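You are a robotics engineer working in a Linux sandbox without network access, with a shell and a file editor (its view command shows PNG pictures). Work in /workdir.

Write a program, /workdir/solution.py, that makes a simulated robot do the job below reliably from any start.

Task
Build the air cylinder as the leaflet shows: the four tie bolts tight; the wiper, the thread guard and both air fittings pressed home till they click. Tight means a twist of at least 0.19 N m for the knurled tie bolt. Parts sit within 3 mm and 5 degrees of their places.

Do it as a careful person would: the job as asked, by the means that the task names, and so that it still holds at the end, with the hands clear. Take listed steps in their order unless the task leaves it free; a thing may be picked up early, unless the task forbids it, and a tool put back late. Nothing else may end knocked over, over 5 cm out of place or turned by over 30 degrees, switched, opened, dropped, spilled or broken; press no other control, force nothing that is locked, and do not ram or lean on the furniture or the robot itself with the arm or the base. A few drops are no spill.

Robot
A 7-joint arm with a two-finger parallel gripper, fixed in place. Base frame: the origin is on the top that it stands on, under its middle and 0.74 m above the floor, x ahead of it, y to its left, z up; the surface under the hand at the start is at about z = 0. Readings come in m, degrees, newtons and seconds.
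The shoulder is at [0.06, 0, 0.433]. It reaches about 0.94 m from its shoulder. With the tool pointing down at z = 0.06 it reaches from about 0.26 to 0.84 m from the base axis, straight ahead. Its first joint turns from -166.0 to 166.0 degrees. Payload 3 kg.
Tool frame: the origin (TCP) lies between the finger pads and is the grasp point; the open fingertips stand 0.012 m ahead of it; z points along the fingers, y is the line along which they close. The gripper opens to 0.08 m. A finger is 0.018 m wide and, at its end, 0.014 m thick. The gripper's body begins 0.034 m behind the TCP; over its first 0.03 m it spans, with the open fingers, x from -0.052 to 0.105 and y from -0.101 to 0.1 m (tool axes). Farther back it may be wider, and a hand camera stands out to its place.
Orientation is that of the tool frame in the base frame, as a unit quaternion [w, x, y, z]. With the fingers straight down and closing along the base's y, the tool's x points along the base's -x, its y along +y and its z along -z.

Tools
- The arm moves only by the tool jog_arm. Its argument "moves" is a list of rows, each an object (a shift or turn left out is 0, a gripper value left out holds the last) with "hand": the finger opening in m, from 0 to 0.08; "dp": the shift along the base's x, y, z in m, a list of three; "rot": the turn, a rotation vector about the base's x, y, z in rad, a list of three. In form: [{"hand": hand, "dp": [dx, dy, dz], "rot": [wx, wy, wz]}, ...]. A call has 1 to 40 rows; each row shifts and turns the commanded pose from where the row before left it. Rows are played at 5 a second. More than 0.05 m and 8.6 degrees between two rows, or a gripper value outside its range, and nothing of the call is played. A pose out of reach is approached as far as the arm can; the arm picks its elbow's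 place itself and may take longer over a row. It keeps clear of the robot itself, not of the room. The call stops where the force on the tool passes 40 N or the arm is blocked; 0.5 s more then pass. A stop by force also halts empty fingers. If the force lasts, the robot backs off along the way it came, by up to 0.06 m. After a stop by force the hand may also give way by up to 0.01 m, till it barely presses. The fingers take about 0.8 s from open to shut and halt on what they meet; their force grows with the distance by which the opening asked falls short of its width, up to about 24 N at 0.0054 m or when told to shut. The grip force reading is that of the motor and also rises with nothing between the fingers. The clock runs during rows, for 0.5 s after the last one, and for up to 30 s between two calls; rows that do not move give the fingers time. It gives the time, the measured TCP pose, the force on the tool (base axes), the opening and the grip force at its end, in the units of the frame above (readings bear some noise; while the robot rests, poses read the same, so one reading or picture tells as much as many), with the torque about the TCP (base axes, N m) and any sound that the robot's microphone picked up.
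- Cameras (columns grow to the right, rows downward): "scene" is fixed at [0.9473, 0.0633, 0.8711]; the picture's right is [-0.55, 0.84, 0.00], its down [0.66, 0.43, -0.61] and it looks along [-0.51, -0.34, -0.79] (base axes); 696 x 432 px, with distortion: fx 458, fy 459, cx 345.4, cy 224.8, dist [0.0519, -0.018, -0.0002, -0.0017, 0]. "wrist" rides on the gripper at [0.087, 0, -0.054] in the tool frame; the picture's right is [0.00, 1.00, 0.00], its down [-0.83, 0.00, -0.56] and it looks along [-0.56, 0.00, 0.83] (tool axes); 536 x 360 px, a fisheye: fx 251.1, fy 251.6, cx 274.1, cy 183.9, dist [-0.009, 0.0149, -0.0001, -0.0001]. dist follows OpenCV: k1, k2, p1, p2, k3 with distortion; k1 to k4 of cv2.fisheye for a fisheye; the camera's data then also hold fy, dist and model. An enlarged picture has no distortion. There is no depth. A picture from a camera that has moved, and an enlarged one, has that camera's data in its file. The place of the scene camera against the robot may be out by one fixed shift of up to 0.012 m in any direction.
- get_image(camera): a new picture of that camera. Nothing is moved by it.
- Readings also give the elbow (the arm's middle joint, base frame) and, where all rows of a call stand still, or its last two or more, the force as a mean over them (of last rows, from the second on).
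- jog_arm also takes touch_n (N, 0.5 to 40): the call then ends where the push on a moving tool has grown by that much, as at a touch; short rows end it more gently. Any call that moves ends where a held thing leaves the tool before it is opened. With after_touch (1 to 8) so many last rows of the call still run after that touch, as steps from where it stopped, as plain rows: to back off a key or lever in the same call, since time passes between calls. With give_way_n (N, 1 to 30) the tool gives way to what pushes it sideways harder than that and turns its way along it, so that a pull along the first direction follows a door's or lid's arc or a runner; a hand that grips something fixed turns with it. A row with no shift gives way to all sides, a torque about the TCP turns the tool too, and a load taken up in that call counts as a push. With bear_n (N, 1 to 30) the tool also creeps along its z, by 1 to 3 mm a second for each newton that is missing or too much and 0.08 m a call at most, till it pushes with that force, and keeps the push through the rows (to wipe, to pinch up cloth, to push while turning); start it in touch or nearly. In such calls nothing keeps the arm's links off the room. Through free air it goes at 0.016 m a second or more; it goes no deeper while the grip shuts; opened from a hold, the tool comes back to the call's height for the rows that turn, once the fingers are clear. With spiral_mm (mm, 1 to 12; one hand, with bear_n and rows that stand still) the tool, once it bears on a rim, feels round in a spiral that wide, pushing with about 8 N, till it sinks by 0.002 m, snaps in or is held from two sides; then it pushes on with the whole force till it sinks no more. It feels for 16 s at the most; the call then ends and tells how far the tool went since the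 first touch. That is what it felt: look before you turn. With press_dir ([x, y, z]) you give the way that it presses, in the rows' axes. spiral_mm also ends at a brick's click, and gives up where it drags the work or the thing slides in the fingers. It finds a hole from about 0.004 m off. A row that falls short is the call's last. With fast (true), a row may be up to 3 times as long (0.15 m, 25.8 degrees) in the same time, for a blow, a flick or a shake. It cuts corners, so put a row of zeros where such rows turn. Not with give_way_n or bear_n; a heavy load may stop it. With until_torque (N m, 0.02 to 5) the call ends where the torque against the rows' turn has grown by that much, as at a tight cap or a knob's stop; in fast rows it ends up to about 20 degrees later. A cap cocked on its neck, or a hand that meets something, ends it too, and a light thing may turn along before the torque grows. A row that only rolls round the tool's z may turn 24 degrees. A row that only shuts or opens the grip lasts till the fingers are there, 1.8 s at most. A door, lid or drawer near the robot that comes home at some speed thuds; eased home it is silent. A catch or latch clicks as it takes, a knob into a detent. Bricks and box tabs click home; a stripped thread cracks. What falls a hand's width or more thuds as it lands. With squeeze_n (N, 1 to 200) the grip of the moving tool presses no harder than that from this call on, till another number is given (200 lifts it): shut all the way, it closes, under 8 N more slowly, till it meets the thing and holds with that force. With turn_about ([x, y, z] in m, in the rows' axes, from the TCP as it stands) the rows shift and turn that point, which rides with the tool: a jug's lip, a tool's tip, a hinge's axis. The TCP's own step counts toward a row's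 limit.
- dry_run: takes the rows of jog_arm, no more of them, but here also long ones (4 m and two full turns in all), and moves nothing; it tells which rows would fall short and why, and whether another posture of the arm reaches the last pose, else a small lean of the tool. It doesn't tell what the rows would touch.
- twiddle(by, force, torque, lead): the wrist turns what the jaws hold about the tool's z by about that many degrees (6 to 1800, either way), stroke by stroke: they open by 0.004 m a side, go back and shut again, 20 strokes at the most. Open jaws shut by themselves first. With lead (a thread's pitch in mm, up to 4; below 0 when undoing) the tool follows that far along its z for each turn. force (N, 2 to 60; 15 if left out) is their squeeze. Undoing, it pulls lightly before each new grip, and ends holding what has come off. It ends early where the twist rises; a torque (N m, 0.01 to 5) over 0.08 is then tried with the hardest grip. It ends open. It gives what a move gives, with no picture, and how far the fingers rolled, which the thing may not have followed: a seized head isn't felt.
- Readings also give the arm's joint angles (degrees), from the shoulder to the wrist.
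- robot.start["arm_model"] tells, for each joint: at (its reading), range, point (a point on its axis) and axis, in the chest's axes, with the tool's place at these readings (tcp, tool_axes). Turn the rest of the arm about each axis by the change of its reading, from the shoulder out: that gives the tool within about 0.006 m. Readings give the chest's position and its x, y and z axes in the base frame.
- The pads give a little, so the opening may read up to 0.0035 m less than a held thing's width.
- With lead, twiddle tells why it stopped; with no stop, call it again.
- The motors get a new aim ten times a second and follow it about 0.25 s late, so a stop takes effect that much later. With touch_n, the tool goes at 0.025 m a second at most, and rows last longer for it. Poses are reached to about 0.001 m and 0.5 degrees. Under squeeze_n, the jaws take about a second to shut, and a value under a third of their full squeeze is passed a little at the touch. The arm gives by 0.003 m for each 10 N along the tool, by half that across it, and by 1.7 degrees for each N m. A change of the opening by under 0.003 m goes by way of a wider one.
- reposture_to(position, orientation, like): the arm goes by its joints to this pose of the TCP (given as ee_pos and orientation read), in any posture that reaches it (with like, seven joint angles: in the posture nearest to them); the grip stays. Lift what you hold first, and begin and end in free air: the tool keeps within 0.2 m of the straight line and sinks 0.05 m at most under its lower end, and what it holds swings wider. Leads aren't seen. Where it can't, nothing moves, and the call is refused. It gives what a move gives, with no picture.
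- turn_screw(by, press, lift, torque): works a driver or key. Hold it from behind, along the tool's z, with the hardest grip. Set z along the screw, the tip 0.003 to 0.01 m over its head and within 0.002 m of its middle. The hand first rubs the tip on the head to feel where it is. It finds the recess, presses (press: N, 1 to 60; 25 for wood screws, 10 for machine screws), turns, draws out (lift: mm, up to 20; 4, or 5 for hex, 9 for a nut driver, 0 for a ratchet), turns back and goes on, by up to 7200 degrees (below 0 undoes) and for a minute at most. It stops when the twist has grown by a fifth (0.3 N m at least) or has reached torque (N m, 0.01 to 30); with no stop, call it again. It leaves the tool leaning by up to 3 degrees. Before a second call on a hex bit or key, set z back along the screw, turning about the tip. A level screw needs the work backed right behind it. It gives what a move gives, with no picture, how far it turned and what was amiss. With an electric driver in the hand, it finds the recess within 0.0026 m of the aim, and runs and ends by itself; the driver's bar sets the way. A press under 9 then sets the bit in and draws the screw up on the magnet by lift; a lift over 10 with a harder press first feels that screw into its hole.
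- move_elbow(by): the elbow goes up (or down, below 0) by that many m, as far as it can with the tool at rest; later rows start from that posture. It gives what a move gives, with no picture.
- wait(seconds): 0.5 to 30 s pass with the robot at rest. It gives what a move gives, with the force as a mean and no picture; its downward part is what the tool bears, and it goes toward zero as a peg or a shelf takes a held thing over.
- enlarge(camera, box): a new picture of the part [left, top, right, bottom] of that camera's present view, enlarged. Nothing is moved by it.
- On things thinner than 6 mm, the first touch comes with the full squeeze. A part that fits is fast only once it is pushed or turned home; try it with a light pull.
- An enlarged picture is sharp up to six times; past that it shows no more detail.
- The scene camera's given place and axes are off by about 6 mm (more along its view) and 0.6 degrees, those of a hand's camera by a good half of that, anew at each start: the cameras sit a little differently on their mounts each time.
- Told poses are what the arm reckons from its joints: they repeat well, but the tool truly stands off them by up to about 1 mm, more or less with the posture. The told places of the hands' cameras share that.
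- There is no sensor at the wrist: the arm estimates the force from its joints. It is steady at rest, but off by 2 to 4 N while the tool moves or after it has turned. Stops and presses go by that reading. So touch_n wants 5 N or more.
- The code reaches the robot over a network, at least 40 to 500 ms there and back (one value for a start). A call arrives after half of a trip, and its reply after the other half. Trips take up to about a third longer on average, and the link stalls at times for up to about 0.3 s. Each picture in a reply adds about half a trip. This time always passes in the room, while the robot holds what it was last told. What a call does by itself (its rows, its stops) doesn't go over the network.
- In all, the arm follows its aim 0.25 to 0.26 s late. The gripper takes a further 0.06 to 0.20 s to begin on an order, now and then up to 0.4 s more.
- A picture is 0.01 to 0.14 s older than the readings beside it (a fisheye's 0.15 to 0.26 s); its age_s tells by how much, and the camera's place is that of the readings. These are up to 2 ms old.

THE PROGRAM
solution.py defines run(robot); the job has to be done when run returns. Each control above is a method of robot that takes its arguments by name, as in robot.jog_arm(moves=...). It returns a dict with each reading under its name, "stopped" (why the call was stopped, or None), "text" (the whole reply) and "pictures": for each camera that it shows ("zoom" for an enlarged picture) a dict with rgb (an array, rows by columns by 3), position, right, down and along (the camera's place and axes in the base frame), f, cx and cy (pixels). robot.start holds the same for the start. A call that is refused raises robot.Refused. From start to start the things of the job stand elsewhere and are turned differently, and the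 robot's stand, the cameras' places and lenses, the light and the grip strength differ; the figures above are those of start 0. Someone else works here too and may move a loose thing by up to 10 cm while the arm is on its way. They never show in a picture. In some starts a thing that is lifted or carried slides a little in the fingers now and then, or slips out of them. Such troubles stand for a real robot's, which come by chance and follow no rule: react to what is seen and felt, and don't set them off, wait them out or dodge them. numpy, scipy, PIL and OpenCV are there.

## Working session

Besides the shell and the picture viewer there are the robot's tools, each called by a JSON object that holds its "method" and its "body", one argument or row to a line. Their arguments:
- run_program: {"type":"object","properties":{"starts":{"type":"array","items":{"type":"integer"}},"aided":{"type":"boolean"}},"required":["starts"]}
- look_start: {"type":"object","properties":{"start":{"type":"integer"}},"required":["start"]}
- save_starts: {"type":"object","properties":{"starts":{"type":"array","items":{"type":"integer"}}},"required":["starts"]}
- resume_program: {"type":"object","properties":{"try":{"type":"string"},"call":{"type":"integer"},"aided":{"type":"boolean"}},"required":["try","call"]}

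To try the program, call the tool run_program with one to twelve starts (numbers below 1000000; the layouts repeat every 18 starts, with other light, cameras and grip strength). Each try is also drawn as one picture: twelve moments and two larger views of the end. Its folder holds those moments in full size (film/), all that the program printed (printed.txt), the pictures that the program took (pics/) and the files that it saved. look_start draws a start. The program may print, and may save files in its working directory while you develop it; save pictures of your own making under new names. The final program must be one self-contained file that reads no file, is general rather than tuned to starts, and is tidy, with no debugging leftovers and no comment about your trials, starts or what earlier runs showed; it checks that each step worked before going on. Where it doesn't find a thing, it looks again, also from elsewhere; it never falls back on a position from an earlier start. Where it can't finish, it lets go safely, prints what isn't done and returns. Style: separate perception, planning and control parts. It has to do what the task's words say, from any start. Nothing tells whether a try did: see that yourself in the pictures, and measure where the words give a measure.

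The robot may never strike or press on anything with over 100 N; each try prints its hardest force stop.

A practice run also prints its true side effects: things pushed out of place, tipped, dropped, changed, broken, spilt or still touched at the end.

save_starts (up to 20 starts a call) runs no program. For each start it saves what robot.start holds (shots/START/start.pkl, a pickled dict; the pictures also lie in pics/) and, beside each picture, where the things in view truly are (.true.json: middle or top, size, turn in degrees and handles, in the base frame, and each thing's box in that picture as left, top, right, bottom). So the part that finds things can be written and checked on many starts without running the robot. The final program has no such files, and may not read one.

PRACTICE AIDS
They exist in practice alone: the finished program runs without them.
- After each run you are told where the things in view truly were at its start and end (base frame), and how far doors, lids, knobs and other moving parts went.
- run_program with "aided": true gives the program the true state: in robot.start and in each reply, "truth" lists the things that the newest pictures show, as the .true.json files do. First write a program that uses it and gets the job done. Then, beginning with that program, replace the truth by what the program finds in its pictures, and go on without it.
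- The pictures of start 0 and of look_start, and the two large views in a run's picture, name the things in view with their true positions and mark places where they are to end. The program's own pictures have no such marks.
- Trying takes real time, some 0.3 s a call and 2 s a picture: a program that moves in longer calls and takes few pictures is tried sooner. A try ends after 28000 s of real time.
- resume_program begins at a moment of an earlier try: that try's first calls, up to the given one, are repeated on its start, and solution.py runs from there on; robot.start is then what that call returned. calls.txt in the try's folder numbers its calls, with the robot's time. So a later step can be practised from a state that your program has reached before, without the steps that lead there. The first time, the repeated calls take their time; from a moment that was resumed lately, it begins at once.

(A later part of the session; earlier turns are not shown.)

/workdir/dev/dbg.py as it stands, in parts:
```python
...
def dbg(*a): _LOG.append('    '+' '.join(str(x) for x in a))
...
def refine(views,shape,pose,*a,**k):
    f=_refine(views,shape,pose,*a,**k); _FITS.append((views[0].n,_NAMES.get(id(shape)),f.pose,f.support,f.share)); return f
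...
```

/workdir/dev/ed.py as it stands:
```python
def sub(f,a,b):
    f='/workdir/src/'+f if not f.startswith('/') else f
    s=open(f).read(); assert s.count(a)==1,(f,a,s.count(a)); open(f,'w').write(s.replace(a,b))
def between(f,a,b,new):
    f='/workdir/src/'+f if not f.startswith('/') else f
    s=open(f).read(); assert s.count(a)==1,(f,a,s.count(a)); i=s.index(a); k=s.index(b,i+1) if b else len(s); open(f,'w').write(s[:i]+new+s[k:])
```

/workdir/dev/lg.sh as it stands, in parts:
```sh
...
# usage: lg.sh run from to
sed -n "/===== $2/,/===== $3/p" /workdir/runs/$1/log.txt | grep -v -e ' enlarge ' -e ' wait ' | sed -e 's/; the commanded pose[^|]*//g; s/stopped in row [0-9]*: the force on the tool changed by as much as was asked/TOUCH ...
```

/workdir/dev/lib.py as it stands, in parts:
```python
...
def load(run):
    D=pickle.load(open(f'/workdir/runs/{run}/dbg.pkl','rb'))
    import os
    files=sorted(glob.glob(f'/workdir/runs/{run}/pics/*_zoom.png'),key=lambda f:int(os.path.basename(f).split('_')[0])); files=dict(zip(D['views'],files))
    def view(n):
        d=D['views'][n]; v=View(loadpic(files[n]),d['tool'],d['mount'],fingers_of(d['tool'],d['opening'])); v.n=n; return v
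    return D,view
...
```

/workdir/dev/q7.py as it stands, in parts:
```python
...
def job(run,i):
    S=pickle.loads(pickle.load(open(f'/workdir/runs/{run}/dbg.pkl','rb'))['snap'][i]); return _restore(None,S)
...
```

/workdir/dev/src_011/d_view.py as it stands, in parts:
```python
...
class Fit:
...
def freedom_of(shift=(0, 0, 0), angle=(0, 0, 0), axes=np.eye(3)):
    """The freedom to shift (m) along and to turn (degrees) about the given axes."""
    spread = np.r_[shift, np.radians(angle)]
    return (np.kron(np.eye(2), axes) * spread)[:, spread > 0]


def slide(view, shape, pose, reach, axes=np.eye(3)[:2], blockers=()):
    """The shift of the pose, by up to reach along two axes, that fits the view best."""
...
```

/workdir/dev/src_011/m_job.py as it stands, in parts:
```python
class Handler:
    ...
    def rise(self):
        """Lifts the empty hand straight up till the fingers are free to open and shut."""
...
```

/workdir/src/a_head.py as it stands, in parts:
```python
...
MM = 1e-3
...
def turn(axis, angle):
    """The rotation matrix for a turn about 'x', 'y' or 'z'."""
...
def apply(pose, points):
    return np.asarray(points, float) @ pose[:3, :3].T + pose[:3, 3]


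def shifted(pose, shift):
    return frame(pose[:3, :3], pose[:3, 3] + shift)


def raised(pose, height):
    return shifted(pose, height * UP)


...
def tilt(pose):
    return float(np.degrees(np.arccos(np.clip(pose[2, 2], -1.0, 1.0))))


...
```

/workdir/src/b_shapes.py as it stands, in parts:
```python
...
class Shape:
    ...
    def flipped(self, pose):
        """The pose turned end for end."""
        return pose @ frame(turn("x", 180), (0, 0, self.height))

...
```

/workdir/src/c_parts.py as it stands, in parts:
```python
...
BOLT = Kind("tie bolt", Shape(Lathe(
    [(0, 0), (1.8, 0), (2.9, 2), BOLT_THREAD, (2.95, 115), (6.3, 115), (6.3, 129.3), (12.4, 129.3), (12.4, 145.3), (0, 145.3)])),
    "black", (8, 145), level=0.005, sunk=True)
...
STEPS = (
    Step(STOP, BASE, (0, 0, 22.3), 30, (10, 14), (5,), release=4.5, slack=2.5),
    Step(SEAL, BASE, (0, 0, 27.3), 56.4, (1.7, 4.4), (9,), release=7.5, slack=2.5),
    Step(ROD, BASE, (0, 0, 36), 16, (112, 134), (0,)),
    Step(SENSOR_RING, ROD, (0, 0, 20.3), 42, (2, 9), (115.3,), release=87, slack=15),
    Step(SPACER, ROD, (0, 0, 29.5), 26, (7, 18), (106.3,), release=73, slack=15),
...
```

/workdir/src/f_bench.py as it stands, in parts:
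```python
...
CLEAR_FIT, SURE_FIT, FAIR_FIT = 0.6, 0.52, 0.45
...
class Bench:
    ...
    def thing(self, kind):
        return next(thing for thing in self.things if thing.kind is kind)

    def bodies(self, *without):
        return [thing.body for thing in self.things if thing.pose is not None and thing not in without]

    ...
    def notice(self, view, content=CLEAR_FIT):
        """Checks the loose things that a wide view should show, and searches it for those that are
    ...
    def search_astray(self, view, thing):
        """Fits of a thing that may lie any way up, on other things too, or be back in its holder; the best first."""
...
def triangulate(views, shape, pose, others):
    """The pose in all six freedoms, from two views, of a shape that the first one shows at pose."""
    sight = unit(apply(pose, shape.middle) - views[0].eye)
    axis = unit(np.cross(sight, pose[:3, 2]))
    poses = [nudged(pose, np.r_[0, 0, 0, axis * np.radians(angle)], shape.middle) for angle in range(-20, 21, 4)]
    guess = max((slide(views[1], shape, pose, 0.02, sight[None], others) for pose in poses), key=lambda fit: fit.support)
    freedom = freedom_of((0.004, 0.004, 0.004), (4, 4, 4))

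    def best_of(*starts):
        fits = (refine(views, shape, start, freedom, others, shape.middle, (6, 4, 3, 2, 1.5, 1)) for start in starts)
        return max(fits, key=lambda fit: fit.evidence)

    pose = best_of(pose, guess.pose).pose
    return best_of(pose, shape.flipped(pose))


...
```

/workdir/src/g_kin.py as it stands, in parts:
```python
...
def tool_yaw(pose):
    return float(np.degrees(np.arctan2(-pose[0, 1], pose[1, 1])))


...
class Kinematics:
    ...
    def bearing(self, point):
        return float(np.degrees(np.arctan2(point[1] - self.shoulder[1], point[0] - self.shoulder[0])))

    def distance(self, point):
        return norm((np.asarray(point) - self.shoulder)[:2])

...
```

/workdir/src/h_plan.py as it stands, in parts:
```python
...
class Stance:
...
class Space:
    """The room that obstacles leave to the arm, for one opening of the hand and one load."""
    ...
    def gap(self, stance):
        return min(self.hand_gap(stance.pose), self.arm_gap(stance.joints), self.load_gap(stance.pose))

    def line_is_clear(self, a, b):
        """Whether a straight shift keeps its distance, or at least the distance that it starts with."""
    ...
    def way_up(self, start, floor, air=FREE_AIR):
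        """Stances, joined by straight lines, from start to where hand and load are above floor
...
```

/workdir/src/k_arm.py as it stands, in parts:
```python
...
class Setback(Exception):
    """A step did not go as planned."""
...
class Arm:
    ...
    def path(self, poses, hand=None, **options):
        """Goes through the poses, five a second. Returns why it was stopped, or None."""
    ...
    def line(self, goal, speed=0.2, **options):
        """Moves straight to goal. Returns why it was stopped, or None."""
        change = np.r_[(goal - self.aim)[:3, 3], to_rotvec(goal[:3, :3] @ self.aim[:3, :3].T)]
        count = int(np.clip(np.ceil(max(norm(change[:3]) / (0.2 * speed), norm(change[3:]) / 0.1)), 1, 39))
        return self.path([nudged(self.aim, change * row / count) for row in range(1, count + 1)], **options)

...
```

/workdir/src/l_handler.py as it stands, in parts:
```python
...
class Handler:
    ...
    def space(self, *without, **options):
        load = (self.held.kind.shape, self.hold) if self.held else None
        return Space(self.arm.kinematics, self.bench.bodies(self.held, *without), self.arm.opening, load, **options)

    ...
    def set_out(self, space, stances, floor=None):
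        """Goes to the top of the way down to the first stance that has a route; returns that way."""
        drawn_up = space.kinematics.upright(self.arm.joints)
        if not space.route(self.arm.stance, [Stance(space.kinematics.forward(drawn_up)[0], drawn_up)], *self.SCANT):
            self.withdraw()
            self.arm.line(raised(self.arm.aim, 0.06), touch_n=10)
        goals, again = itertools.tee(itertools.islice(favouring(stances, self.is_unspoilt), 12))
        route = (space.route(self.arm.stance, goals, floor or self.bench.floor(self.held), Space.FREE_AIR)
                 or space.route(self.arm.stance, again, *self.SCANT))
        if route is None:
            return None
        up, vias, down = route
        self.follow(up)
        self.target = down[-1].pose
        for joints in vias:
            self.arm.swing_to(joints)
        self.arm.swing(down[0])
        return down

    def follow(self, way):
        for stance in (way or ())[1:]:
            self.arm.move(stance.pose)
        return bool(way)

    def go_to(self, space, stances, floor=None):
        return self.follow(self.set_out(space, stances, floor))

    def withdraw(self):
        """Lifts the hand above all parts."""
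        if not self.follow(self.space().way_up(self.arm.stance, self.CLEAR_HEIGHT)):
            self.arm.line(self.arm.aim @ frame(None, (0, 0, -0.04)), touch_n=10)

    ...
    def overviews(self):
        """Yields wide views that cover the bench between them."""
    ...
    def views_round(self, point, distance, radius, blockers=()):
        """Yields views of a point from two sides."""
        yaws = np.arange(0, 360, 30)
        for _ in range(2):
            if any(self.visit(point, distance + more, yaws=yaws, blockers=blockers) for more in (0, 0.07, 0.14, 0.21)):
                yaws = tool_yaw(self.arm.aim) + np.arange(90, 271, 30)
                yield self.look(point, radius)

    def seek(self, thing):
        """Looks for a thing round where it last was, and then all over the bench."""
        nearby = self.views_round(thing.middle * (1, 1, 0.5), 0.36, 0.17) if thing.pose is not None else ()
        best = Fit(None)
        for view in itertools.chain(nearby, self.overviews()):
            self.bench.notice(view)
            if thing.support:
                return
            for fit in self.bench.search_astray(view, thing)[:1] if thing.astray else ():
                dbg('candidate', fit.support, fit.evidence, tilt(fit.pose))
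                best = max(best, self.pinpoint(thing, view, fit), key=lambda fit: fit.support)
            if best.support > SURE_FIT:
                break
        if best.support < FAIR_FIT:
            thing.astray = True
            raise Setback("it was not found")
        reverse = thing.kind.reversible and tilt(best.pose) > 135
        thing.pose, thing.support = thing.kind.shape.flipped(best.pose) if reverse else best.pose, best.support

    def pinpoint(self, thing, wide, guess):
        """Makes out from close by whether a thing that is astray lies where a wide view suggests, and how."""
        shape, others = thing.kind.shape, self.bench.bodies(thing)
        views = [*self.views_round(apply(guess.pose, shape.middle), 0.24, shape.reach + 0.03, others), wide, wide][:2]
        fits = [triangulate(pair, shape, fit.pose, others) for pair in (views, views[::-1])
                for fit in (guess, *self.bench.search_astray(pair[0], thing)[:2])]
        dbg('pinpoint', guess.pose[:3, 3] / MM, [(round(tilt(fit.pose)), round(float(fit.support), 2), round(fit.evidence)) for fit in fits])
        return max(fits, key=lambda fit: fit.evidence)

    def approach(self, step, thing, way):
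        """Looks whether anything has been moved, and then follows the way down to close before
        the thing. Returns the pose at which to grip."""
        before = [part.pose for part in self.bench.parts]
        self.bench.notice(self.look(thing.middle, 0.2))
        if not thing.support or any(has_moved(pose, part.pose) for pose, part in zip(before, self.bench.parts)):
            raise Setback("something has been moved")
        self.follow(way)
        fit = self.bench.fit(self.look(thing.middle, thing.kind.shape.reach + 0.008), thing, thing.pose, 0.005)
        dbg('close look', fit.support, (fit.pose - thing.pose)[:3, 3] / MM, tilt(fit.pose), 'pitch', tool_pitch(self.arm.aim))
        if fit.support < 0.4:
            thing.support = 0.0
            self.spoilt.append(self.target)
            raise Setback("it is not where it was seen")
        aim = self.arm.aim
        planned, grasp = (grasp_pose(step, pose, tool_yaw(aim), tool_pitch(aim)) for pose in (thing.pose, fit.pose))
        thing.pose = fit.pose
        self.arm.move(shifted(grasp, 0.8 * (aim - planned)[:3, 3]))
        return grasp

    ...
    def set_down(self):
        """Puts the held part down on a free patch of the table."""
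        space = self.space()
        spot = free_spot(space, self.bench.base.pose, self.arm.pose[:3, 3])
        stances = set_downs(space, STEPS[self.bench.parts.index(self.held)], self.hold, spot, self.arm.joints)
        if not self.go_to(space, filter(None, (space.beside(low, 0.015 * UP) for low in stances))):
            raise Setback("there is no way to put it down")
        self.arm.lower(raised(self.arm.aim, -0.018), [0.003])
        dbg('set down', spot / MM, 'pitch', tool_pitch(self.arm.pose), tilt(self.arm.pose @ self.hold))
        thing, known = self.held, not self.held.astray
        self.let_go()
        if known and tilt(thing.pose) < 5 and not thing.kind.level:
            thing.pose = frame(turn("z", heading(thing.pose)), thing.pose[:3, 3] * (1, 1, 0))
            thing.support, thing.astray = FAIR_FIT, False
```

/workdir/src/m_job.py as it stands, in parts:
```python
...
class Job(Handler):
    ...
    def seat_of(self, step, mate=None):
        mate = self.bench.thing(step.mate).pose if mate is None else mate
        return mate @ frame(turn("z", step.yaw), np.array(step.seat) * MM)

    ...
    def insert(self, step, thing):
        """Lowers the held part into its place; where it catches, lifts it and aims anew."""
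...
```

```bash
cd /workdir; awk '/^33[4-9] /{p=1} /^355 /{exit} p' runs/022_start154/log.txt | grep -v -e ' enlarge ' -e ' wait ' | sed -e 's/; the commanded pose[^|]*//g' | cut -c1-190; python3 dev/sum2.py 020_start130 16;  python3 dev/sum2.py 020_start130 | head -3; grep -c CAUGHT runs/020_start130/log.txt; python3 dev/sum2.py 020_start130 0 1 2 3 4 5 6 7 12 13 14 15 | grep CAUGHT; cat src/g_kin.py src/h_plan.py; sed -n '76,200p' src/i_grasp.py
```

```text
    close look 0.7948759720772909 [-0.01 -0.64  0.73] 0.0 pitch -43.0
335 jog_arm n=2 dp=[-1.7, 4.0, -4.6] -> t=664.1 p=[114.3, -168.9, 58.1] F=[0.0, 1.2, 1.1] w=44.0 g=0.0
336 jog_arm touch_n=8 n=2 dp=[-6.7, 18.5, -21.1] -> t=666.1 p=[108.8, -150.1, 37.2] F=[-1.1, 0.0, 0.2] w=44.0 g=0.0
337 jog_arm n=2 dp=[0.0, 0.0, 0.0] hand=0.0 -> t=667.3 p=[107.7, -150.0, 37.4] F=[-0.6, -0.6, 0.5] w=28.8 g=35.0
338 jog_arm n=2 dp=[0.0, 0.0, 8.0] -> t=668.3 p=[108.1, -149.7, 45.0] F=[0.1, -1.0, 0.5] w=28.8 g=34.9
339 jog_arm n=2 dp=[3.1, -9.5, 7.3] -> t=669.4 p=[111.6, -159.6, 52.6] F=[0.7, -0.4, -0.7] w=28.8 g=35.0
340 jog_arm n=5 dp=[3.1, -9.5, 84.3] -> t=671.0 p=[114.3, -169.1, 137.5] F=[0.8, -0.7, 0.0] w=28.8 g=35.0
341 jog_arm touch_n=15 n=6 dp=[0.0, 0.0, 20.0] -> t=675.1 p=[114.8, -169.8, 153.4] F=[0.0, 0.8, -0.7] w=28.8 g=35.6 q=[47, 66, -77, 174, 84, 76, -51] | out of reach, approached as far as the
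    DROP T
342 jog_arm n=6 dp=[0.0, 0.0, 0.0] hand=0.0 -> t=676.1 p=[114.7, -170.5, 153.6] F=[0.0, 0.0, -0.8] w=28.8 g=34.8 q=[51, 80, -74, 174, 90, 90, -52] | out of reach, approached as far as the ar
343 jog_arm n=2 dp=[0.0, 0.0, 0.0] hand=0.0 -> t=677.1 p=[114.7, -170.5, 153.6] F=[-0.1, 0.3, -1.1] w=28.8 g=35.2
344 jog_arm n=2 dp=[3.1, -9.5, 14.0] -> t=679.6 p=[118.1, -180.0, 167.4] F=[0.1, 0.1, -1.1] w=28.8 g=34.8
345 jog_arm n=8 dp=[3.1, -9.5, 160.5] -> t=681.2 p=[119.2, -185.7, 265.8] F=[0.7, 0.3, -1.0] w=28.8 g=35.0 | out of reach, approached as far as the arm can: row 5 (row 5: the arm would meet 
    SETBACK the arm fell short (out of reach)
346 jog_arm n=4 dp=[0.0, 0.0, 62.2] -> t=683.2 p=[119.3, -185.8, 265.9] F=[-0.1, 0.4, -0.9] w=28.8 g=34.6 | out of reach, approached as far as the arm can: row 1 (row 1: the arm would meet t
    SETBACK the arm fell short (out of reach)
347 jog_arm n=4 dp=[0.0, 0.0, 52.1] -> t=686.5 p=[119.3, -185.9, 265.9] F=[-0.4, -0.1, -0.9] w=28.8 g=34.9 | out of reach, approached as far as the arm can: row 1 (row 1: the arm would meet 
    SETBACK the arm fell short (out of reach)
348 jog_arm n=4 dp=[0.0, 0.0, 62.1] -> t=688.5 p=[119.3, -185.9, 265.9] F=[0.0, -0.1, -0.7] w=28.8 g=35.3 | out of reach, approached as far as the arm can: row 1 (row 1: the arm would meet t
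    SETBACK the arm fell short (out of reach)
349 jog_arm n=4 dp=[0.0, 0.0, 62.1] -> t=690.6 p=[119.4, -185.9, 265.9] F=[-0.2, 0.3, -1.0] w=28.8 g=34.6 | out of reach, approached as far as the arm can: row 1 (row 1: the arm would meet t
    SETBACK the arm fell short (out of reach)
350 jog_arm n=4 dp=[0.0, 0.0, 52.1] -> t=694.0 p=[119.4, -185.9, 265.9] F=[0.0, 0.2, -0.9] w=28.8 g=34.7 | out of reach, approached as far as the arm can: row 1 (row 1: the arm would meet th
    SETBACK the arm fell short (out of reach)
351 jog_arm n=4 dp=[0.0, 0.0, 62.1] -> t=696.0 p=[119.4, -185.9, 265.9] F=[-0.2, 0.2, -1.0] w=28.8 g=35.0 | out of reach, approached as far as the arm can: row 1 (row 1: the arm would meet t
    SETBACK the arm fell short (out of reach)
    GAVE UP 12
352 jog_arm n=2 dp=[0.0, 0.0, 0.0] hand=35.8 -> t=697.3 p=[119.3, -185.9, 265.9] F=[-0.1, -0.3, 0.0] w=35.7 g=0.0 | heard: thud
    ===== rod wiper 13
353 jog_arm n=3 dp=[0.0, 0.0, 51.2] -> t=698.1 p=[119.3, -185.8, 265.8] F=[-0.1, -0.2, 0.0] w=35.7 g=0.1 | out of reach, approached as far as the arm can: row 1 (row 1: the arm would meet th
    SETBACK the arm fell short (out of reach)
354 jog_arm n=2 dp=[0.0, 0.0, 38.8] -> t=699.0 p=[119.3, -185.8, 265.8] F=[0.1, -0.1, 0.0] w=35.7 g=0.1 | out of reach, approached as far as the arm can: row 1 (row 1: the arm would meet the
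    SETBACK the arm fell short (out of reach)
16 [21] look636:0.73/p-57 hold645:0.81/-57 d1 click
13 [160] look434:0.57/p25 slip c.77 P455(178,0.55,136) look462:0.48/p-43 hold468:0.59/137 setdown472/105 <it needs a new grip> c.83 P483(91,0.66,139) look490:0.61/p10 hold496:0.69/-81 setdown499/89 <it needs a new grip> c.81 P510(90,0.63,110) look517:0.50/p-10 hold523:0.62/80 setdown526/88 <it needs a new grip> c.83 P537(91,0.68,148) loo
5
6 [50] look170:0.61/p-56 hold178:0.59/-56 d3 CAUGHT hold184:0.59/-56 d3 CAUGHT hold190:0.60/-56 d4 CAUGHT hold196:0.59/-56 d3 CAUGHT hold202:0.60/-56 d5 CAUGHT hold208:0.59/-57 d3 d0 seat214:0.57/-0.4
# ======================================================================================
# Planning
# ======================================================================================

TOOL_DOWN = np.diag([-1.0, 1.0, -1.0])


def tool_pose(point, yaw, pitch=0.0):
    """The tool at point. Its camera looks toward yaw, and the fingers lean that way by pitch."""
    return frame(turn("z", yaw) @ turn("y", -pitch) @ TOOL_DOWN, point)


def tool_yaw(pose):
    return float(np.degrees(np.arctan2(-pose[0, 1], pose[1, 1])))


def tool_pitch(pose):
    return float(np.degrees(np.arctan2(-pose[2, 0], -pose[2, 2])))


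def turns(axis, angles):
    return Rotation.from_rotvec(np.outer(angles, axis))


def turn_toward(axis, u, w, product=0.0):
    """The turn (rad) about axis that brings u nearest to w; by how much more or less it has to be
    turned to have that scalar product with w; and whether it can have it. For rows of vectors."""
    across = u - np.outer(u @ axis, axis)
    a, b = (across * w).sum(-1), (np.cross(axis, u) * w).sum(-1)
    cosine = (product - ((u - across) * w).sum(-1)) / np.hypot(a, b)
    return np.arctan2(b, a), np.arccos(np.clip(cosine, -1, 1)), np.abs(cosine) <= 1


class Kinematics:
    """The arm as robot.start describes it."""

    def __init__(self, start):
        model, chest = start["arm_model"], np.array(start["chest position"])
        self.zero, self.limits = np.array(model["at"]), np.array(model["range"])
        self.points, self.axes = np.array(model["point"]) + chest, unit(model["axis"])
        self.tool = frame(tool_of(start)[:3, :3], model["tcp"] + chest)
        self.shoulder = self.points[0]

    def bearing(self, point):
        return float(np.degrees(np.arctan2(point[1] - self.shoulder[1], point[0] - self.shoulder[0])))

    def distance(self, point):
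        return norm((np.asarray(point) - self.shoulder)[:2])

    def forward(self, joints):
        """The tool's pose, and a point and the direction of each joint's axis."""
        rotation, shift, points, axes = np.eye(3), np.zeros(3), [], []
        for point, axis, angle in zip(self.points, self.axes, np.radians(joints - self.zero)):
            points.append(rotation @ point + shift)
            axes.append(rotation @ axis)
            rotation = rotation @ from_rotvec(axis * angle)
            shift = points[-1] - rotation @ point
        return frame(rotation, shift) @ self.tool, np.array(points), np.array(axes)

    def slack(self, joints):
        """How far the joints are from the nearest of their stops."""
        return np.minimum(joints - self.limits[:, 0], self.limits[:, 1] - joints).min(-1)

    def postures(self, pose):
        """All joint angles for the pose. The last joint's angle is tried in steps; the distance of
        the wrist from the shoulder then gives the elbow's, and the others follow."""
        axes, (shoulder, elbow, wrist, flange) = self.axes, self.points[[0, 3, 4, 6]]
        spins, sides = (grid.ravel() for grid in np.meshgrid(np.radians(np.arange(*self.limits[6]) - self.zero[6]), (1, -1)))
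        motion = pose @ inverse(self.tool)
        from_hand = turns(axes[6], spins).apply(apply(inverse(motion), shoulder) - flange) + flange - wrist
        lower, upper = wrist - elbow, shoulder - elbow
        product = (lower @ lower + upper @ upper - (from_hand ** 2).sum(1)) / 2
        folded, opened, spans = turn_toward(axes[3], lower[None], upper, product)
        from_forearm = turns(axes[3], opened - folded).apply(upper) - lower
        straight, bent, bends = turn_toward(axes[5], from_hand, axes[4], from_forearm @ axes[4])
        nods = straight + sides * bent
        rolls = turn_toward(axes[4], turns(axes[5], nods).apply(from_hand), from_forearm)[0]
        outer = np.c_[folded - opened, rolls, nods, spins]
        upper_arm = Rotation.from_matrix(motion[:3, :3])
        for axis, angles in zip(axes[:2:-1], outer.T[::-1]):
            upper_arm = upper_arm * turns(axis, -angles)
        x, y, z = (upper_arm * Rotation.from_euler("ZYZ", self.zero[:3], degrees=True)).as_matrix().T
        inner = np.degrees(np.c_[np.arctan2(z[1], z[0]), np.arccos(np.clip(z[2], -1, 1)), np.arctan2(y[2], -x[2])])
        outer = np.degrees(outer) + self.zero[3:]
        joints = np.vstack([np.c_[angles, outer][spans & bends] for angles in (inner, inner * (1, -1, 1) + (180, 0, 180))])
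        joints = self.limits.mean(1) + wrap(joints - self.limits.mean(1))
        return joints[self.slack(joints) > 1.5]

    def track(self, pose, joints):
        """The joint angles that the arm comes to when it is jogged to the pose, or None if it falls short."""
        for _ in range(16):
            tool, points, axes = self.forward(joints)
            miss = np.r_[pose[:3, 3] - tool[:3, 3], 0.3 * cv2.Rodrigues(pose[:3, :3] @ tool[:3, :3].T)[0][:, 0]]
            if norm(miss) < 2e-4:
                return joints if self.slack(joints) > 0.3 else None
            jacobian = np.c_[np.cross(axes, tool[:3, 3] - points), 0.3 * axes]
            change = np.degrees(jacobian @ np.linalg.solve(jacobian.T @ jacobian + 2e-5 * np.eye(6), miss))
            joints = joints + change * min(1.0, 10.0 / np.abs(change).max())
        return None

    def upright(self, joints):
        """The arm drawn up with the tool hanging down, facing the same way as at these joint angles."""
        return np.array([np.clip(self.bearing(self.forward(joints)[1][4]), -100, 100), -10, 0, 135, 0, 55, joints[6]])


@dataclass
class Stance:
    pose: np.ndarray
    joints: np.ndarray
    strain: float = 0.0  # how awkward and cramped it is


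CONTORTED = 200  # the strain of a posture with the elbow far aside or the forearm rolled over


def box_gap(points, boxes):
    """The least distance of points from boxes (n, 3, 2), by the axis along which it is widest."""
    gaps = np.maximum(boxes[:, None, :, 0] - points, points - boxes[:, None, :, 1])
    return float(gaps.max(-1).min(initial=1.0))


def box_corners(boxes):
    return np.array([corner for sides in boxes for corner in itertools.product(*sides)])


class Space:
    """The room that obstacles leave to the arm, for one opening of the hand and one load."""

    BODY = np.array([[(-22, 21), (-101, 101), (-46, -33)], [(-23, 26), (-102, 104), (-78, -46)],
                     [(-23, 35), (-102, 104), (-125, -78)], [(-52, -22), (-17, 17), (-82, -43)],
                     [(76, 98), (-14, 14), (-66, -45)], [(76, 110), (-14, 14), (-82, -55)],
                     [(26, 85), (-10, 10), (-98, -66)], [(-44, 46), (-44, 44), (-210, -100)],
                     [(-35, 35), (-90, 0), (-155, -112)]]) * MM
    BODY_CORNERS = box_corners(BODY)
    BODY_MARGIN = 0.003
    FREE_AIR = 0.02
    EASY_REACH = 0.5

    def __init__(self, kinematics, obstacles, opening, load=None, fold=180):
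        """load is a shape and its pose in the tool's frame; postures with the elbow bent beyond fold come last."""
        self.kinematics, self.obstacles, self.load, self.fold = kinematics, obstacles, load, fold
        self.points = np.vstack([apply(pose, shape.cloud) for shape, pose in obstacles])
        self.tree = spatial.cKDTree(self.points, balanced_tree=False)
        self.fingers = np.array([[(-wide, wide), sorted((side * opening / 2 / MM, side * (opening / 2 / MM + thick))), span]
                                 for wide, thick, span in ((9, 15, (-6, 12)), (10, 21, (-17, -6)), (11, 26, (-34, -17)))
                                 for side in (-1, 1)]) * MM
        if load:
            self.load_box = np.c_[load[0].low, load[0].high][None] * MM

    def stance(self, pose):
        """The least strained stance at pose in which the arm's links are clear, or None."""
        postures, best = self.kinematics.postures(pose), Stance(pose, None, 2.2 * CONTORTED)
        swivel, roll = np.abs(postures[:, [2, 4]].T)
        strains = swivel * (1 + swivel / 90) + roll / 3 + np.maximum(15 - self.kinematics.slack(postures), 0) ** 2
        strains += CONTORTED * ((swivel > 45) | (roll > np.clip(40 + 2 * postures[:, 5], 40, 135)))
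        strains = np.maximum(strains, (2 * CONTORTED + strains / 20) * (postures[:, 3] + swivel / 12 > self.fold))
        while strains.min(initial=best.strain) < best.strain:
            joints = postures[np.argmin(strains)]
            gap = self.arm_gap(joints) / MM
            strain = strains.min() + 3 * max(20 - gap, 0)
            if gap > 4 and strain < best.strain:
                best = Stance(pose, joints, strain)
            strains[np.abs(postures - joints).max(1) < 12] = np.inf
        return None if best.joints is None else best

    def beside(self, stance, shift):
        """The stance that a straight shift leads to, or None if it is out of reach or the links are not clear."""
        pose = shifted(stance.pose, shift)
        joints = self.kinematics.track(pose, stance.joints)
        if joints is None or self.arm_gap(joints) < min(self.arm_gap(stance.joints) - 4 * MM, 0):
            return None
        return Stance(pose, joints, stance.strain)

    def lowest(self, pose):
        corners = [self.BODY_CORNERS, box_corners(self.fingers[:2])]
        if self.load:
            corners.append(apply(self.load[1], box_corners(self.load_box)))
        return float(apply(pose, np.vstack(corners))[:, 2].min())

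    def hand_gap(self, pose):
        """The clearance of the hand; its body has to keep farther off than its fingers."""
        local = apply(inverse(pose), self.points)
        local = local[np.all(np.abs(local - (0.02, 0, -0.1)) < 0.18, axis=1)]
        gap = min(box_gap(local, self.BODY), apply(pose, self.BODY_CORNERS)[:, 2].min()) - self.BODY_MARGIN
        return min(gap, box_gap(local, self.fingers))

    def arm_gap(self, joints):
        tool, points, axes = self.kinematics.forward(joints)
        elbow, wrist = points[3], points[4]
        bulge = wrist + 0.075 * axes[5]
        links = ((elbow, wrist), (wrist, apply(tool, (0, 0, -0.207))), (wrist - 0.03 * axes[5], bulge),
                 (bulge, bulge + 0.2 * unit(elbow - wrist)), (elbow - 0.06 * axes[3], elbow + 0.06 * axes[3]),
                 (points[2], points[2] - 0.06 * axes[2]))
        spine = np.linspace(*np.swapaxes(links, 0, 1), 16)
        return min(wrist[2], bulge[2], self.tree.query(spine, distance_upper_bound=0.1)[0].min()) - 0.062

    def load_gap(self, pose):
        return box_gap(apply(inverse(pose @ self.load[1]), self.points), self.load_box) if self.load else 1.0

    def gap(self, stance):
        return min(self.hand_gap(stance.pose), self.arm_gap(stance.joints), self.load_gap(stance.pose))

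    def line_is_clear(self, a, b):
        """Whether a straight shift keeps its distance, or at least the distance that it starts with."""
        shift = b.pose[:3, 3] - a.pose[:3, 3]
        poses = [shifted(a.pose, share * shift) for share in np.linspace(0, 1, int(norm(shift) / 0.012) + 2)]
        for gap in (self.hand_gap, self.load_gap):
            least = min(gap(a.pose) - MM, 0.008)
            if any(gap(pose) < least for pose in poses[1:]):
                return False
        return True

    def swing_is_clear(self, a, b, floor, air):
        for joints in np.linspace(a, b, int(np.abs(b - a).max() / 4) + 3):
            pose = self.kinematics.forward(joints)[0]
            if self.lowest(pose) < floor - 0.015 or self.gap(Stance(pose, joints)) < air:
                return False
        return True

    def way_up(self, start, floor, air=FREE_AIR):
        """Stances, joined by straight lines, from start to where hand and load are above floor
        and have that much air round them."""
        rise = max(floor - self.lowest(start.pose), air + 0.004 - self.gap(start))
        if rise < 2 * MM:
            return [start]
        point = start.pose[:3, 3]
        bearing = self.kinematics.bearing(point) + (0 if self.kinematics.distance(point) < self.EASY_REACH else 180)
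        backward = tool_yaw(start.pose) + (180 if tool_pitch(start.pose) > 0 else 0)
        ways = [turn("z", way)[:, 0] for way in (*(bearing + swerve for swerve in (0, 35, -35, 70, -70)), backward)]
        options = [(0.0, rise + more, [(0.5, 0.5)]) for more in (0, 0.03, 0.06, 0.09)]
        options += [(length * way, rise, [(0.5, 0.5), (0.5, 0.08), (1, 0.3), (0, 0.4), (0, 0.8)])
                    for length in (0.02, 0.04, 0.07, 0.1, 0.14, 0.18, 0.23) for way in ways]
        for aside, lift, bends in options:
            top = self.beside(start, aside + lift * UP)
            for across, up in bends if top and self.gap(top) > air + 2 * MM else ():
                via = self.beside(start, across * aside + up * lift * UP)
                if via and self.line_is_clear(start, via) and self.line_is_clear(via, top):
                    return [start, top] if across == up else [start, via, top]
        return None

    def route(self, start, goals, floor, air):
        """For the first goal that has them: the way up from start, the joint angles by way of which
        the arm swings over, and the way down to that goal."""
        way_out = cache(lambda height: self.way_up(start, height, air))
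        for goal in goals:
            way_in = cache(lambda height: self.way_up(goal, height, air))
            for detour, height in itertools.product(((), (0,), (1,), (0, 1)), np.arange(floor, 0.3, 0.04)):
                up = way_out(height) or way_out(floor)
                down = up and way_in(floor) and (way_in(height) or way_in(floor))
                if not down:
                    break
                ends = up[-1].joints, down[-1].joints
                vias = [self.kinematics.upright(ends[end]) for end in detour]
                if all(self.swing_is_clear(a, b, floor, air) for a, b in itertools.pairwise([ends[0], *vias, ends[1]])):
                    return up, vias, down[::-1]
        return None

    def viewpoints(self, mount, point, distance, floor, joints, yaws=range(0, 360, 30), blockers=()):
        """Stances from which the camera sees point from that distance; first the handiest with no blocker in the way.
        They look down at a slant, since flat faces glare when they are seen square on."""
        options = []
        for yaw, pitch in itertools.product(yaws, (0, 15, 30)):
            sight = tool_pose((0, 0, 0), yaw, pitch + 20)[:3, 2]
            pose = tool_pose(point - distance * sight, yaw, pitch) @ frame(None, -mount[:3, 3])
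            stance = self.kinematics.distance(pose[:3, 3]) > 0.3 and self.stance(raised(pose, max(floor - self.lowest(pose), 0)))
            if stance and stance.strain < CONTORTED:
                eye = apply(stance.pose, mount[:3, 3])
                hidden = any(shape.hides(apply(inverse(at), eye), apply(inverse(at), [point]))[0] for shape, at in blockers)
                options.append(((hidden, effort(joints, stance.joints) + 4 * pitch), eye, stance))
        for _, eye, stance in sorted(options, key=lambda option: option[0]):
            if self.gap(stance) > self.FREE_AIR and not STAND.shape.hides(eye, np.array([point]))[0]:
                yield stance


def effort(a, b):
    return float(np.abs(a - b) @ (0.5, 0.5, 0.3, 0.3, 0.2, 0.2, 0.25))


    else:
        yaws = [(yaw, 0) for yaw in range(0, 360, 10)]
    options = []
    for pitch, (yaw, cost) in itertools.product({*step.pitches, *pitches}, yaws):
        tool = grasp_pose(step, pose, yaw, pitch)
        misfits = wrap(pitch_of(step.kind.handier(inverse(tool) @ pose)) - np.array(step.pitches))
        reaches_over = tool[:3, 2] @ pose[:3, :2] @ step.centre > 5
        if not reaches_over:
            options.append((tool, cost + min(7 * np.abs(misfits) + 25 * np.arange(len(misfits)))))
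    return best_stances(space, options, joints)


def placings(space, kind, seat, hold, joints):
    """Stances that put a part, held at hold in the tool's frame, at seat; last of all those that only just fit."""
    facing = tool_yaw(seat @ inverse(hold)) - heading(seat)
    for spacing in (15, 3):
        spins = [0] if kind.symmetry else np.arange(0, 360, spacing) - facing
        yield from best_stances(space, [(seat @ frame(turn("z", spin)) @ inverse(hold), 0) for spin in spins], joints)


def free_spot(space, base, near):
    """A point on the table, well within reach, that has room all round."""
    def merit(point):
        room = np.linalg.norm((space.points - point)[:, :2], axis=1).min()
        return min(room, 0.15) - 0.5 * max(abs(space.kinematics.distance(point) - 0.48) - 0.08, 0) - 0.03 * norm(point - near)

    grid = itertools.product(np.arange(-0.12, 0.25, 0.03), np.arange(-0.45, 0.46, 0.03), [0.0])
    return max(apply(base, list(grid)), key=merit)


def set_downs(space, step, hold, spot, joints):
    """Stances that put a held part down at spot: upright if it stands well and the hand can hold it
    nearly so; or else on its side, pointing so that it is then easily gripped; or else upside down."""
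    shape = step.kind.shape

    def misfit_of(pose, wanted):
        if not shape.sides:
            return abs(tilt(pose) - wanted)
        return min(tilt(pose @ inverse(rest)) for rest in shape.rests if round(tilt(rest)) == wanted)

    def best_for(yaw, wanted, leeway):
        options = []
        for tool in (tool_pose(spot, yaw, pitch) for pitch in range(-92, 81, 4)):
            if (misfit := misfit_of(tool @ hold, wanted)) < leeway:
                points = apply(tool @ hold, shape.cloud)
                options.append((shifted(tool, spot - (*points.mean(0)[:2], points[:, 2].min())), 25 * misfit))
        return best_stances(space, options, joints)[:1]

    for wanted, leeway in [(90, 45)] if step.kind.sunk else [(0, 18), (90, 8), (180, 18)]:
        stances = [stance for yaw in range(0, 360, 30) for stance in best_for(yaw, wanted, leeway)]
        for stance in stances if wanted == 90 else ():
            stance.strain += min((grasp.strain for grasp in grasps(space, step, stance.pose @ hold, joints)), default=5 * CONTORTED)
        yield from sorted(stances, key=lambda stance: stance.strain + effort(joints, stance.joints) / 2)


def standoff(space, without, thing, grasp):
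    """The stance just before a grasp, from which the hand goes straight to it; None if there is no room.
    without is the space as it would be without the thing."""
    points = apply(thing.pose, thing.kind.shape.cloud) - grasp.pose[:3, 3]
    for back in (-grasp.pose[:3, 2], UP, unit(-grasp.pose[:3, 2] * (1, 1, 0.45))):
        between = np.abs(points @ np.cross(back, grasp.pose[:3, 1])) < 0.015
        stance = space.beside(grasp, back * (0.034 + (points[between] @ back).max(initial=0)))
        if stance and space.gap(stance) > 0 and without.line_is_clear(grasp, stance):
            return stance
    return None
```

```bash
cd /workdir; cat dev/q7.py; cat dev/x_drop.py; cat dev/res.py; python3 - <<'E'
import glob,re,numpy as np
R={}
for f in glob.glob('/workdir/runs/0[12][0-9]_*/log.txt'):
    if f.split('/')[-2]<'017': continue
    txt=open(f).read()
    for part in txt.split('=====')[1:]:
        L=part.split('\n'); k=L[0].strip().rstrip('0123456789')
        R.setdefault(k,[]).extend([(float(x[1]),float(x[5])) for x in (re.sub(r'[\[\]]',' ',l).split() for l in L if l.strip().startswith('seated'))][:1 if 'bronze' not in k else 99])
for k,r in R.items():
    if r: r=np.array(r); print(k,len(r),np.sort(r[:,0])[:5].round(2),np.median(r[:,0]).round(2),np.percentile(r[:,1],[0,5,50,95,100]).round(1))
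E
```

```text
import sys; sys.path.insert(0,'/workdir/dev')
from lib import *
exec(open('/workdir/dev/dbg.py').read())
def job(run,i):
    S=pickle.loads(pickle.load(open(f'/workdir/runs/{run}/dbg.pkl','rb'))['snap'][i]); return _restore(None,S)
def sv(K,q):
    tool,points,axes=K.forward(np.array(q,float)); J=np.c_[np.cross(axes,tool[:3,3]-points),0.3*axes]; return np.linalg.svd(J)[1][-1]
if __name__=='__main__':
    j=job('019_start114',12); K=j.arm.kinematics; sp=j.space()
    for q in ([33,0,20,172,0,8,93],[4,1,47,171,-6,8,-87],[109,5,-59,169,28,10,119],[61,7,-2,162,1,11,-34],[23,4,3,166,-1,9,54],[-24,31,69,155,112,-31,-48],[80,29,-13,123,13,30,84]): print(q,round(sv(K,q),3))
    for p in ((246,246),(296,214),(296,146),(364,146)):
        print(p); P=np.vstack([K.postures(tool_pose((p[0]*MM,p[1]*MM,.17),y)) for y in (0,180)]); shown=[]
        for q in P[np.argsort(np.abs(P[:,2]))]:
            if all(np.abs(q-s)[:6].max()>22 for s in shown):
                shown.append(q); g=sp.arm_gap(q)/MM
                if abs(q[2])<100 and g>0 and q[4]>=-3: print('  ',q[:6].round().astype(int),round(sv(K,q),3),round(g))
def _run(robot):
    start,last,drops=_PLAN[min(_PLAN,key=lambda k:norm(np.subtract(k,robot.start['pictures']['scene']['position'])))]
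    rng=np.random.default_rng(start); j=Job(robot)
    if not drops: return j.run()
    Job.tighten=lambda j:None; Job.ATTEMPTS=7; grip=Job.grip
    def g(j,step,thing,grasp):
        grip(j,step,thing,grasp); mode=drops.pop(j.bench.parts.index(thing),None); a=j.arm
        if not mode: return
        if mode=='C': rows=[{'hand':a.opening+.006},{},{},{'hand':0.}]
        elif mode=='T':
            j.follow(j.space().way_up(a.stance,.10))
            ax=a.aim[:3,1]*(1 if tool_pitch(a.aim)>-25 else -1)*(1 if rng.uniform()<.5 or tool_pitch(a.aim)<-25 else -1)
            a.line(nudged(raised(a.aim,.02),np.r_[0,0,0,ax*.5]),touch_n=15)
            r=(ax*.14).tolist(); rows=[{'rot':r},{'rot':r,'hand':min(a.opening+.02,.08)},{'rot':r},{},{},{'hand':0.}]
        else:
            way=j.space().way_up(a.stance,j.bench.floor(thing)); d=unit((way[1].pose-way[0].pose)[:3,3]); L=norm((way[1].pose-way[0].pose)[:3,3])
            if mode=='A': a.move(shifted(a.aim,d*rng.uniform(0,max(L-.06,.001))))
            else: j.follow(way); d=turn('z',a.kinematics.bearing(a.aim[:3,3])+90*np.sign(wrap(a.kinematics.bearing(j.bench.base.middle)-a.kinematics.bearing(a.aim[:3,3]))))[:,0]*1.4
            dp=(d*.02).tolist(); rows=[{'dp':dp,'hand':a.opening+.008},{'dp':dp},{'dp':dp},{},{'hand':0.}]
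        dbg('DROP',mode)
        robot.jog_arm(moves=[{'rot':[0.,0.,0.],**r} for r in rows]); a.note(robot.jog_arm(moves=[{'hand':0.},a.STILL]))
    Job.grip=g
    j.persist("looking round",j.prepare)
    for i in range(last+1):
        try: j.do(i)
        except Setback:
            dbg('GAVE UP',i); print('GAVE UP',i)
            if i in (0,2,6,7) or j.arm.reply['clock']>1500: return
            if j.held: j.let_go()
# res.py RUN index [last] [extra.py]: builds a solution.py that resumes at that step; prints the call number
import sys,pickle,subprocess,base64
run,i=sys.argv[1],int(sys.argv[2]); last=int(sys.argv[3]) if len(sys.argv)>3 else 16
S=pickle.load(open(f'/workdir/runs/{run}/dbg.pkl','rb'))['snap'][i]
subprocess.run(['/workdir/dev/mk.sh'])
open('/workdir/solution.py','a').write(f'''
import base64 as _b64
_S=_pickle.loads(_b64.b64decode({base64.b64encode(S)!r}))
def _run(robot):
    j=_restore(robot,_S)
    for i in range({i},{last}+1): j.do(i)
'''+''.join(open(f).read() for f in sys.argv[4:]))
print('call',pickle.loads(S)['n'])
yellow end stop  47 [0.69 0.73 0.76 0.77 0.77] 0.82 [-0.3 -0.2  0.2  0.5  0.6]
barrel seal  47 [0.49 0.52 0.55 0.56 0.56] 0.61 [0.1 0.1 0.4 0.7 0.9]
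piston rod  47 [0.54 0.54 0.55 0.57 0.57] 0.73 [-4.7 -1.6  0.6  0.9  1.1]
sensor ring  47 [0.48 0.62 0.64 0.65 0.65] 0.73 [-2.4 -0.3  0.1  0.5  0.6]
stroke spacer  47 [0.53 0.75 0.76 0.78 0.78] 0.84 [-1.4 -0.1  0.2  0.6  0.7]
bumper ring  46 [0.14 0.7  0.75 0.76 0.76] 0.81 [-2.5 -0.3  0.1  0.4  0.7]
cylinder barrel  47 [0.35 0.38 0.49 0.49 0.51] 0.55 [-2.8 -0.8  0.3  1.4  1.8]
cylinder head  44 [0.6  0.61 0.64 0.65 0.65] 0.76 [-0.1 -0.   0.2  0.6  0.6]
tie bolt  148 [0.27 0.4  0.41 0.42 0.44] 0.55 [-0.4  0.2  0.7  1.3  3.5]
bronze rod bush  154 [0.38 0.42 0.43 0.44 0.44] 0.56 [-7.4 -6.5 -5.6 -4.7 -3.4]
bush proper 20 [0.65 0.65 0.67 0.67 0.68] 0.73 [-0.   0.   0.4  0.6  0.9]
rod wiper  8 [0.34 0.42 0.47 0.5  0.53] 0.52 [0.7 0.8 1.5 1.9 1.9]
red thread guard  6 [0.55 0.6  0.6  0.61 0.64] 0.61 [-0.  -0.   0.2  0.4  0.5]
yellow air fitting  9 [0.58 0.61 0.64 0.65 0.66] 0.66 [0.1 0.1 0.2 0.6 0.6]
green air fitting  9 [0.38 0.42 0.55 0.62 0.62] 0.62 [-3.3 -2.9  1.1  1.5  1.6]
```

```bash
cd /workdir; python3 - <<'E'
import sys; sys.path.insert(0,'/workdir/dev')
from ed import *
sub('i_grasp.py','[(0, 18), (90, 8), (180, 18)]','[(0, 18), (90, 8), (90, 24), (180, 18)]')
sub('l_handler.py','''        up, vias, down = route
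        self.follow(up)
''','''        up, vias, down = route
        self.rise(space, up)
''')
sub('l_handler.py','''    def go_to(self, space''','''    def rise(self, space, way):
        """Follows a way up. Where the arm gets in its own way, the hand is first taken to where it has more room."""
        try:
            return self.follow(way)
        except Hindered:
            here, point = self.arm.stance, self.arm.pose[:3, 3]
            step = np.copysign(0.06, Space.EASY_REACH - space.kinematics.distance(point))
            aside = shifted(here.pose, step * turn("z", space.kinematics.bearing(point))[:, 0])
            if space.gap(here) > 0.01 and space.line_is_clear(here, Stance(aside, here.joints)):
                self.arm.line(aside, touch_n=10)
            raise

    def go_to(self, space''')
sub('l_handler.py','''        if not self.follow(self.space().way_up(self.arm.stance, self.CLEAR_HEIGHT)):''','''        space = self.space()
        if not self.rise(space, space.way_up(self.arm.stance, self.CLEAR_HEIGHT)):''')
between('l_handler.py','    def seek(self, thing):','    def approach(','''    def seek(self, thing):
        """Looks for a thing where it last was, round about there, and then all over the bench."""
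        nearby = self.views_round(thing.middle * (1, 1, 0.5), 0.36, 0.17) if thing.pose is not None else ()
        best = Fit(None) if thing.left_at is None else self.pinpoint(thing, Fit(thing.left_at))
        for view in itertools.chain(nearby, self.overviews()) if best.support < SURE_FIT else ():
            self.bench.notice(view)
            if thing.support:
                return
            for fit in self.bench.search_astray(view, thing)[:1] if thing.astray else ():
                dbg('candidate', fit.support, fit.evidence, tilt(fit.pose))
                best = max(best, self.pinpoint(thing, fit, view), key=lambda fit: fit.support)
            if best.support > SURE_FIT:
                break
        if best.support < FAIR_FIT:
            thing.astray = True
            raise Setback("it was not found")
        reverse = thing.kind.reversible and tilt(best.pose) > 135
        thing.pose, thing.support = thing.kind.shape.flipped(best.pose) if reverse else best.pose, best.support

    def pinpoint(self, thing, guess, *wide):
        """Makes out from close by whether a thing that is astray lies where it is guessed to, and how."""
        shape, others = thing.kind.shape, self.bench.bodies(thing)
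        views = [*self.views_round(apply(guess.pose, shape.middle), 0.24, shape.reach + 0.03, others), *wide][:2]
        fits = [triangulate(pair, shape, fit.pose, others) for pair in itertools.permutations(views) if pair
                for fit in (guess, *self.bench.search_astray(pair[0], thing)[:2])]
        dbg('pinpoint', guess.pose[:3, 3] / MM, [(round(tilt(fit.pose)), round(float(fit.support), 2), round(fit.evidence)) for fit in fits])
        return max(fits, key=lambda fit: fit.evidence, default=Fit(None))

''')
sub('f_bench.py','slide(views[1], shape','slide(views[-1], shape')
E
cat > dev/h10.py <<'E'
exec(open('/workdir/dev/q7.py').read().split("if __name__")[0])
run='022_start146'; j=job(run,9); D,view=load(run); t=j.bench.parts[9]; seat=j.seat_of(STEPS[9]); others=j.bench.bodies(t)
ns=[n for n in D['views'] if 248<=n<=280]; print([(n,round(tool_yaw(D['views'][n]['tool']))) for n in ns])
for pair in ((252,255),(255,252),(248,255),(260,252)):
    f=triangulate([view(n) for n in pair],BOLT.shape,raised(seat,.002),others); print(pair,round(f.support,2),round(f.evidence),(apply(f.pose,[(0,0,0),(0,0,.145)])-seat[:3,3]).ravel()/MM)
v=view(260)
for lean in (.15,.5,1.5):
  for p0 in (raised(seat,.005),f.pose):
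    p=slide(v,BOLT.shape,p0,.005,blockers=others).pose
    g=refine([v],BOLT.shape,p,freedom_of((.004,.004,.0004),(lean,lean,2)),others,(0,0,.145),(3,2,1.5,1)); print(lean,round(g.support,2),end='; ')
E
python3 dev/h10.py; python3 dev/sum2.py 022_start146 9 | cut -c1-300;  python3 dev/show.py 3 0.7 022_start146:279,302,329
```

```text
[(248, -14), (252, 0), (255, -30), (259, -30), (260, -30), (263, -30), (266, 60), (269, 30), (272, -90), (275, 150), (279, -120)]
(252, 255) 0.57 73 [  5.48   1.64   1.93   2.14   0.97 146.89]
(255, 252) 0.57 73 [  5.48   1.65   1.94   2.13   0.97 146.9 ]
(248, 255) 0.47 39 [  5.41   1.74   2.29   2.     0.96 147.25]
(260, 252) 0.56 73 [  5.37   1.65   2.21   2.15   0.96 147.17]
0.15 0.36; 0.15 0.51; 0.5 0.42; 0.5 0.52; 1.5 0.43; 1.5 0.52; 9 [443] look235:0.67/p-0 hold243:0.67/2 d2 seat248:0.27/3.5 seat252:0.38/5.2 seat255:0.15/2.3 <it does not sit in its p> look260:0.37/p-0 <not where seen> c.45 P279(91,0.44,30) c.63 P289(90,0.42,24) c.58 P302(91,0.56,60) <out of hand's reach> c.51 P313(75,0.35,0) c.41 P329(90,0.53,50) <out of hand's
```

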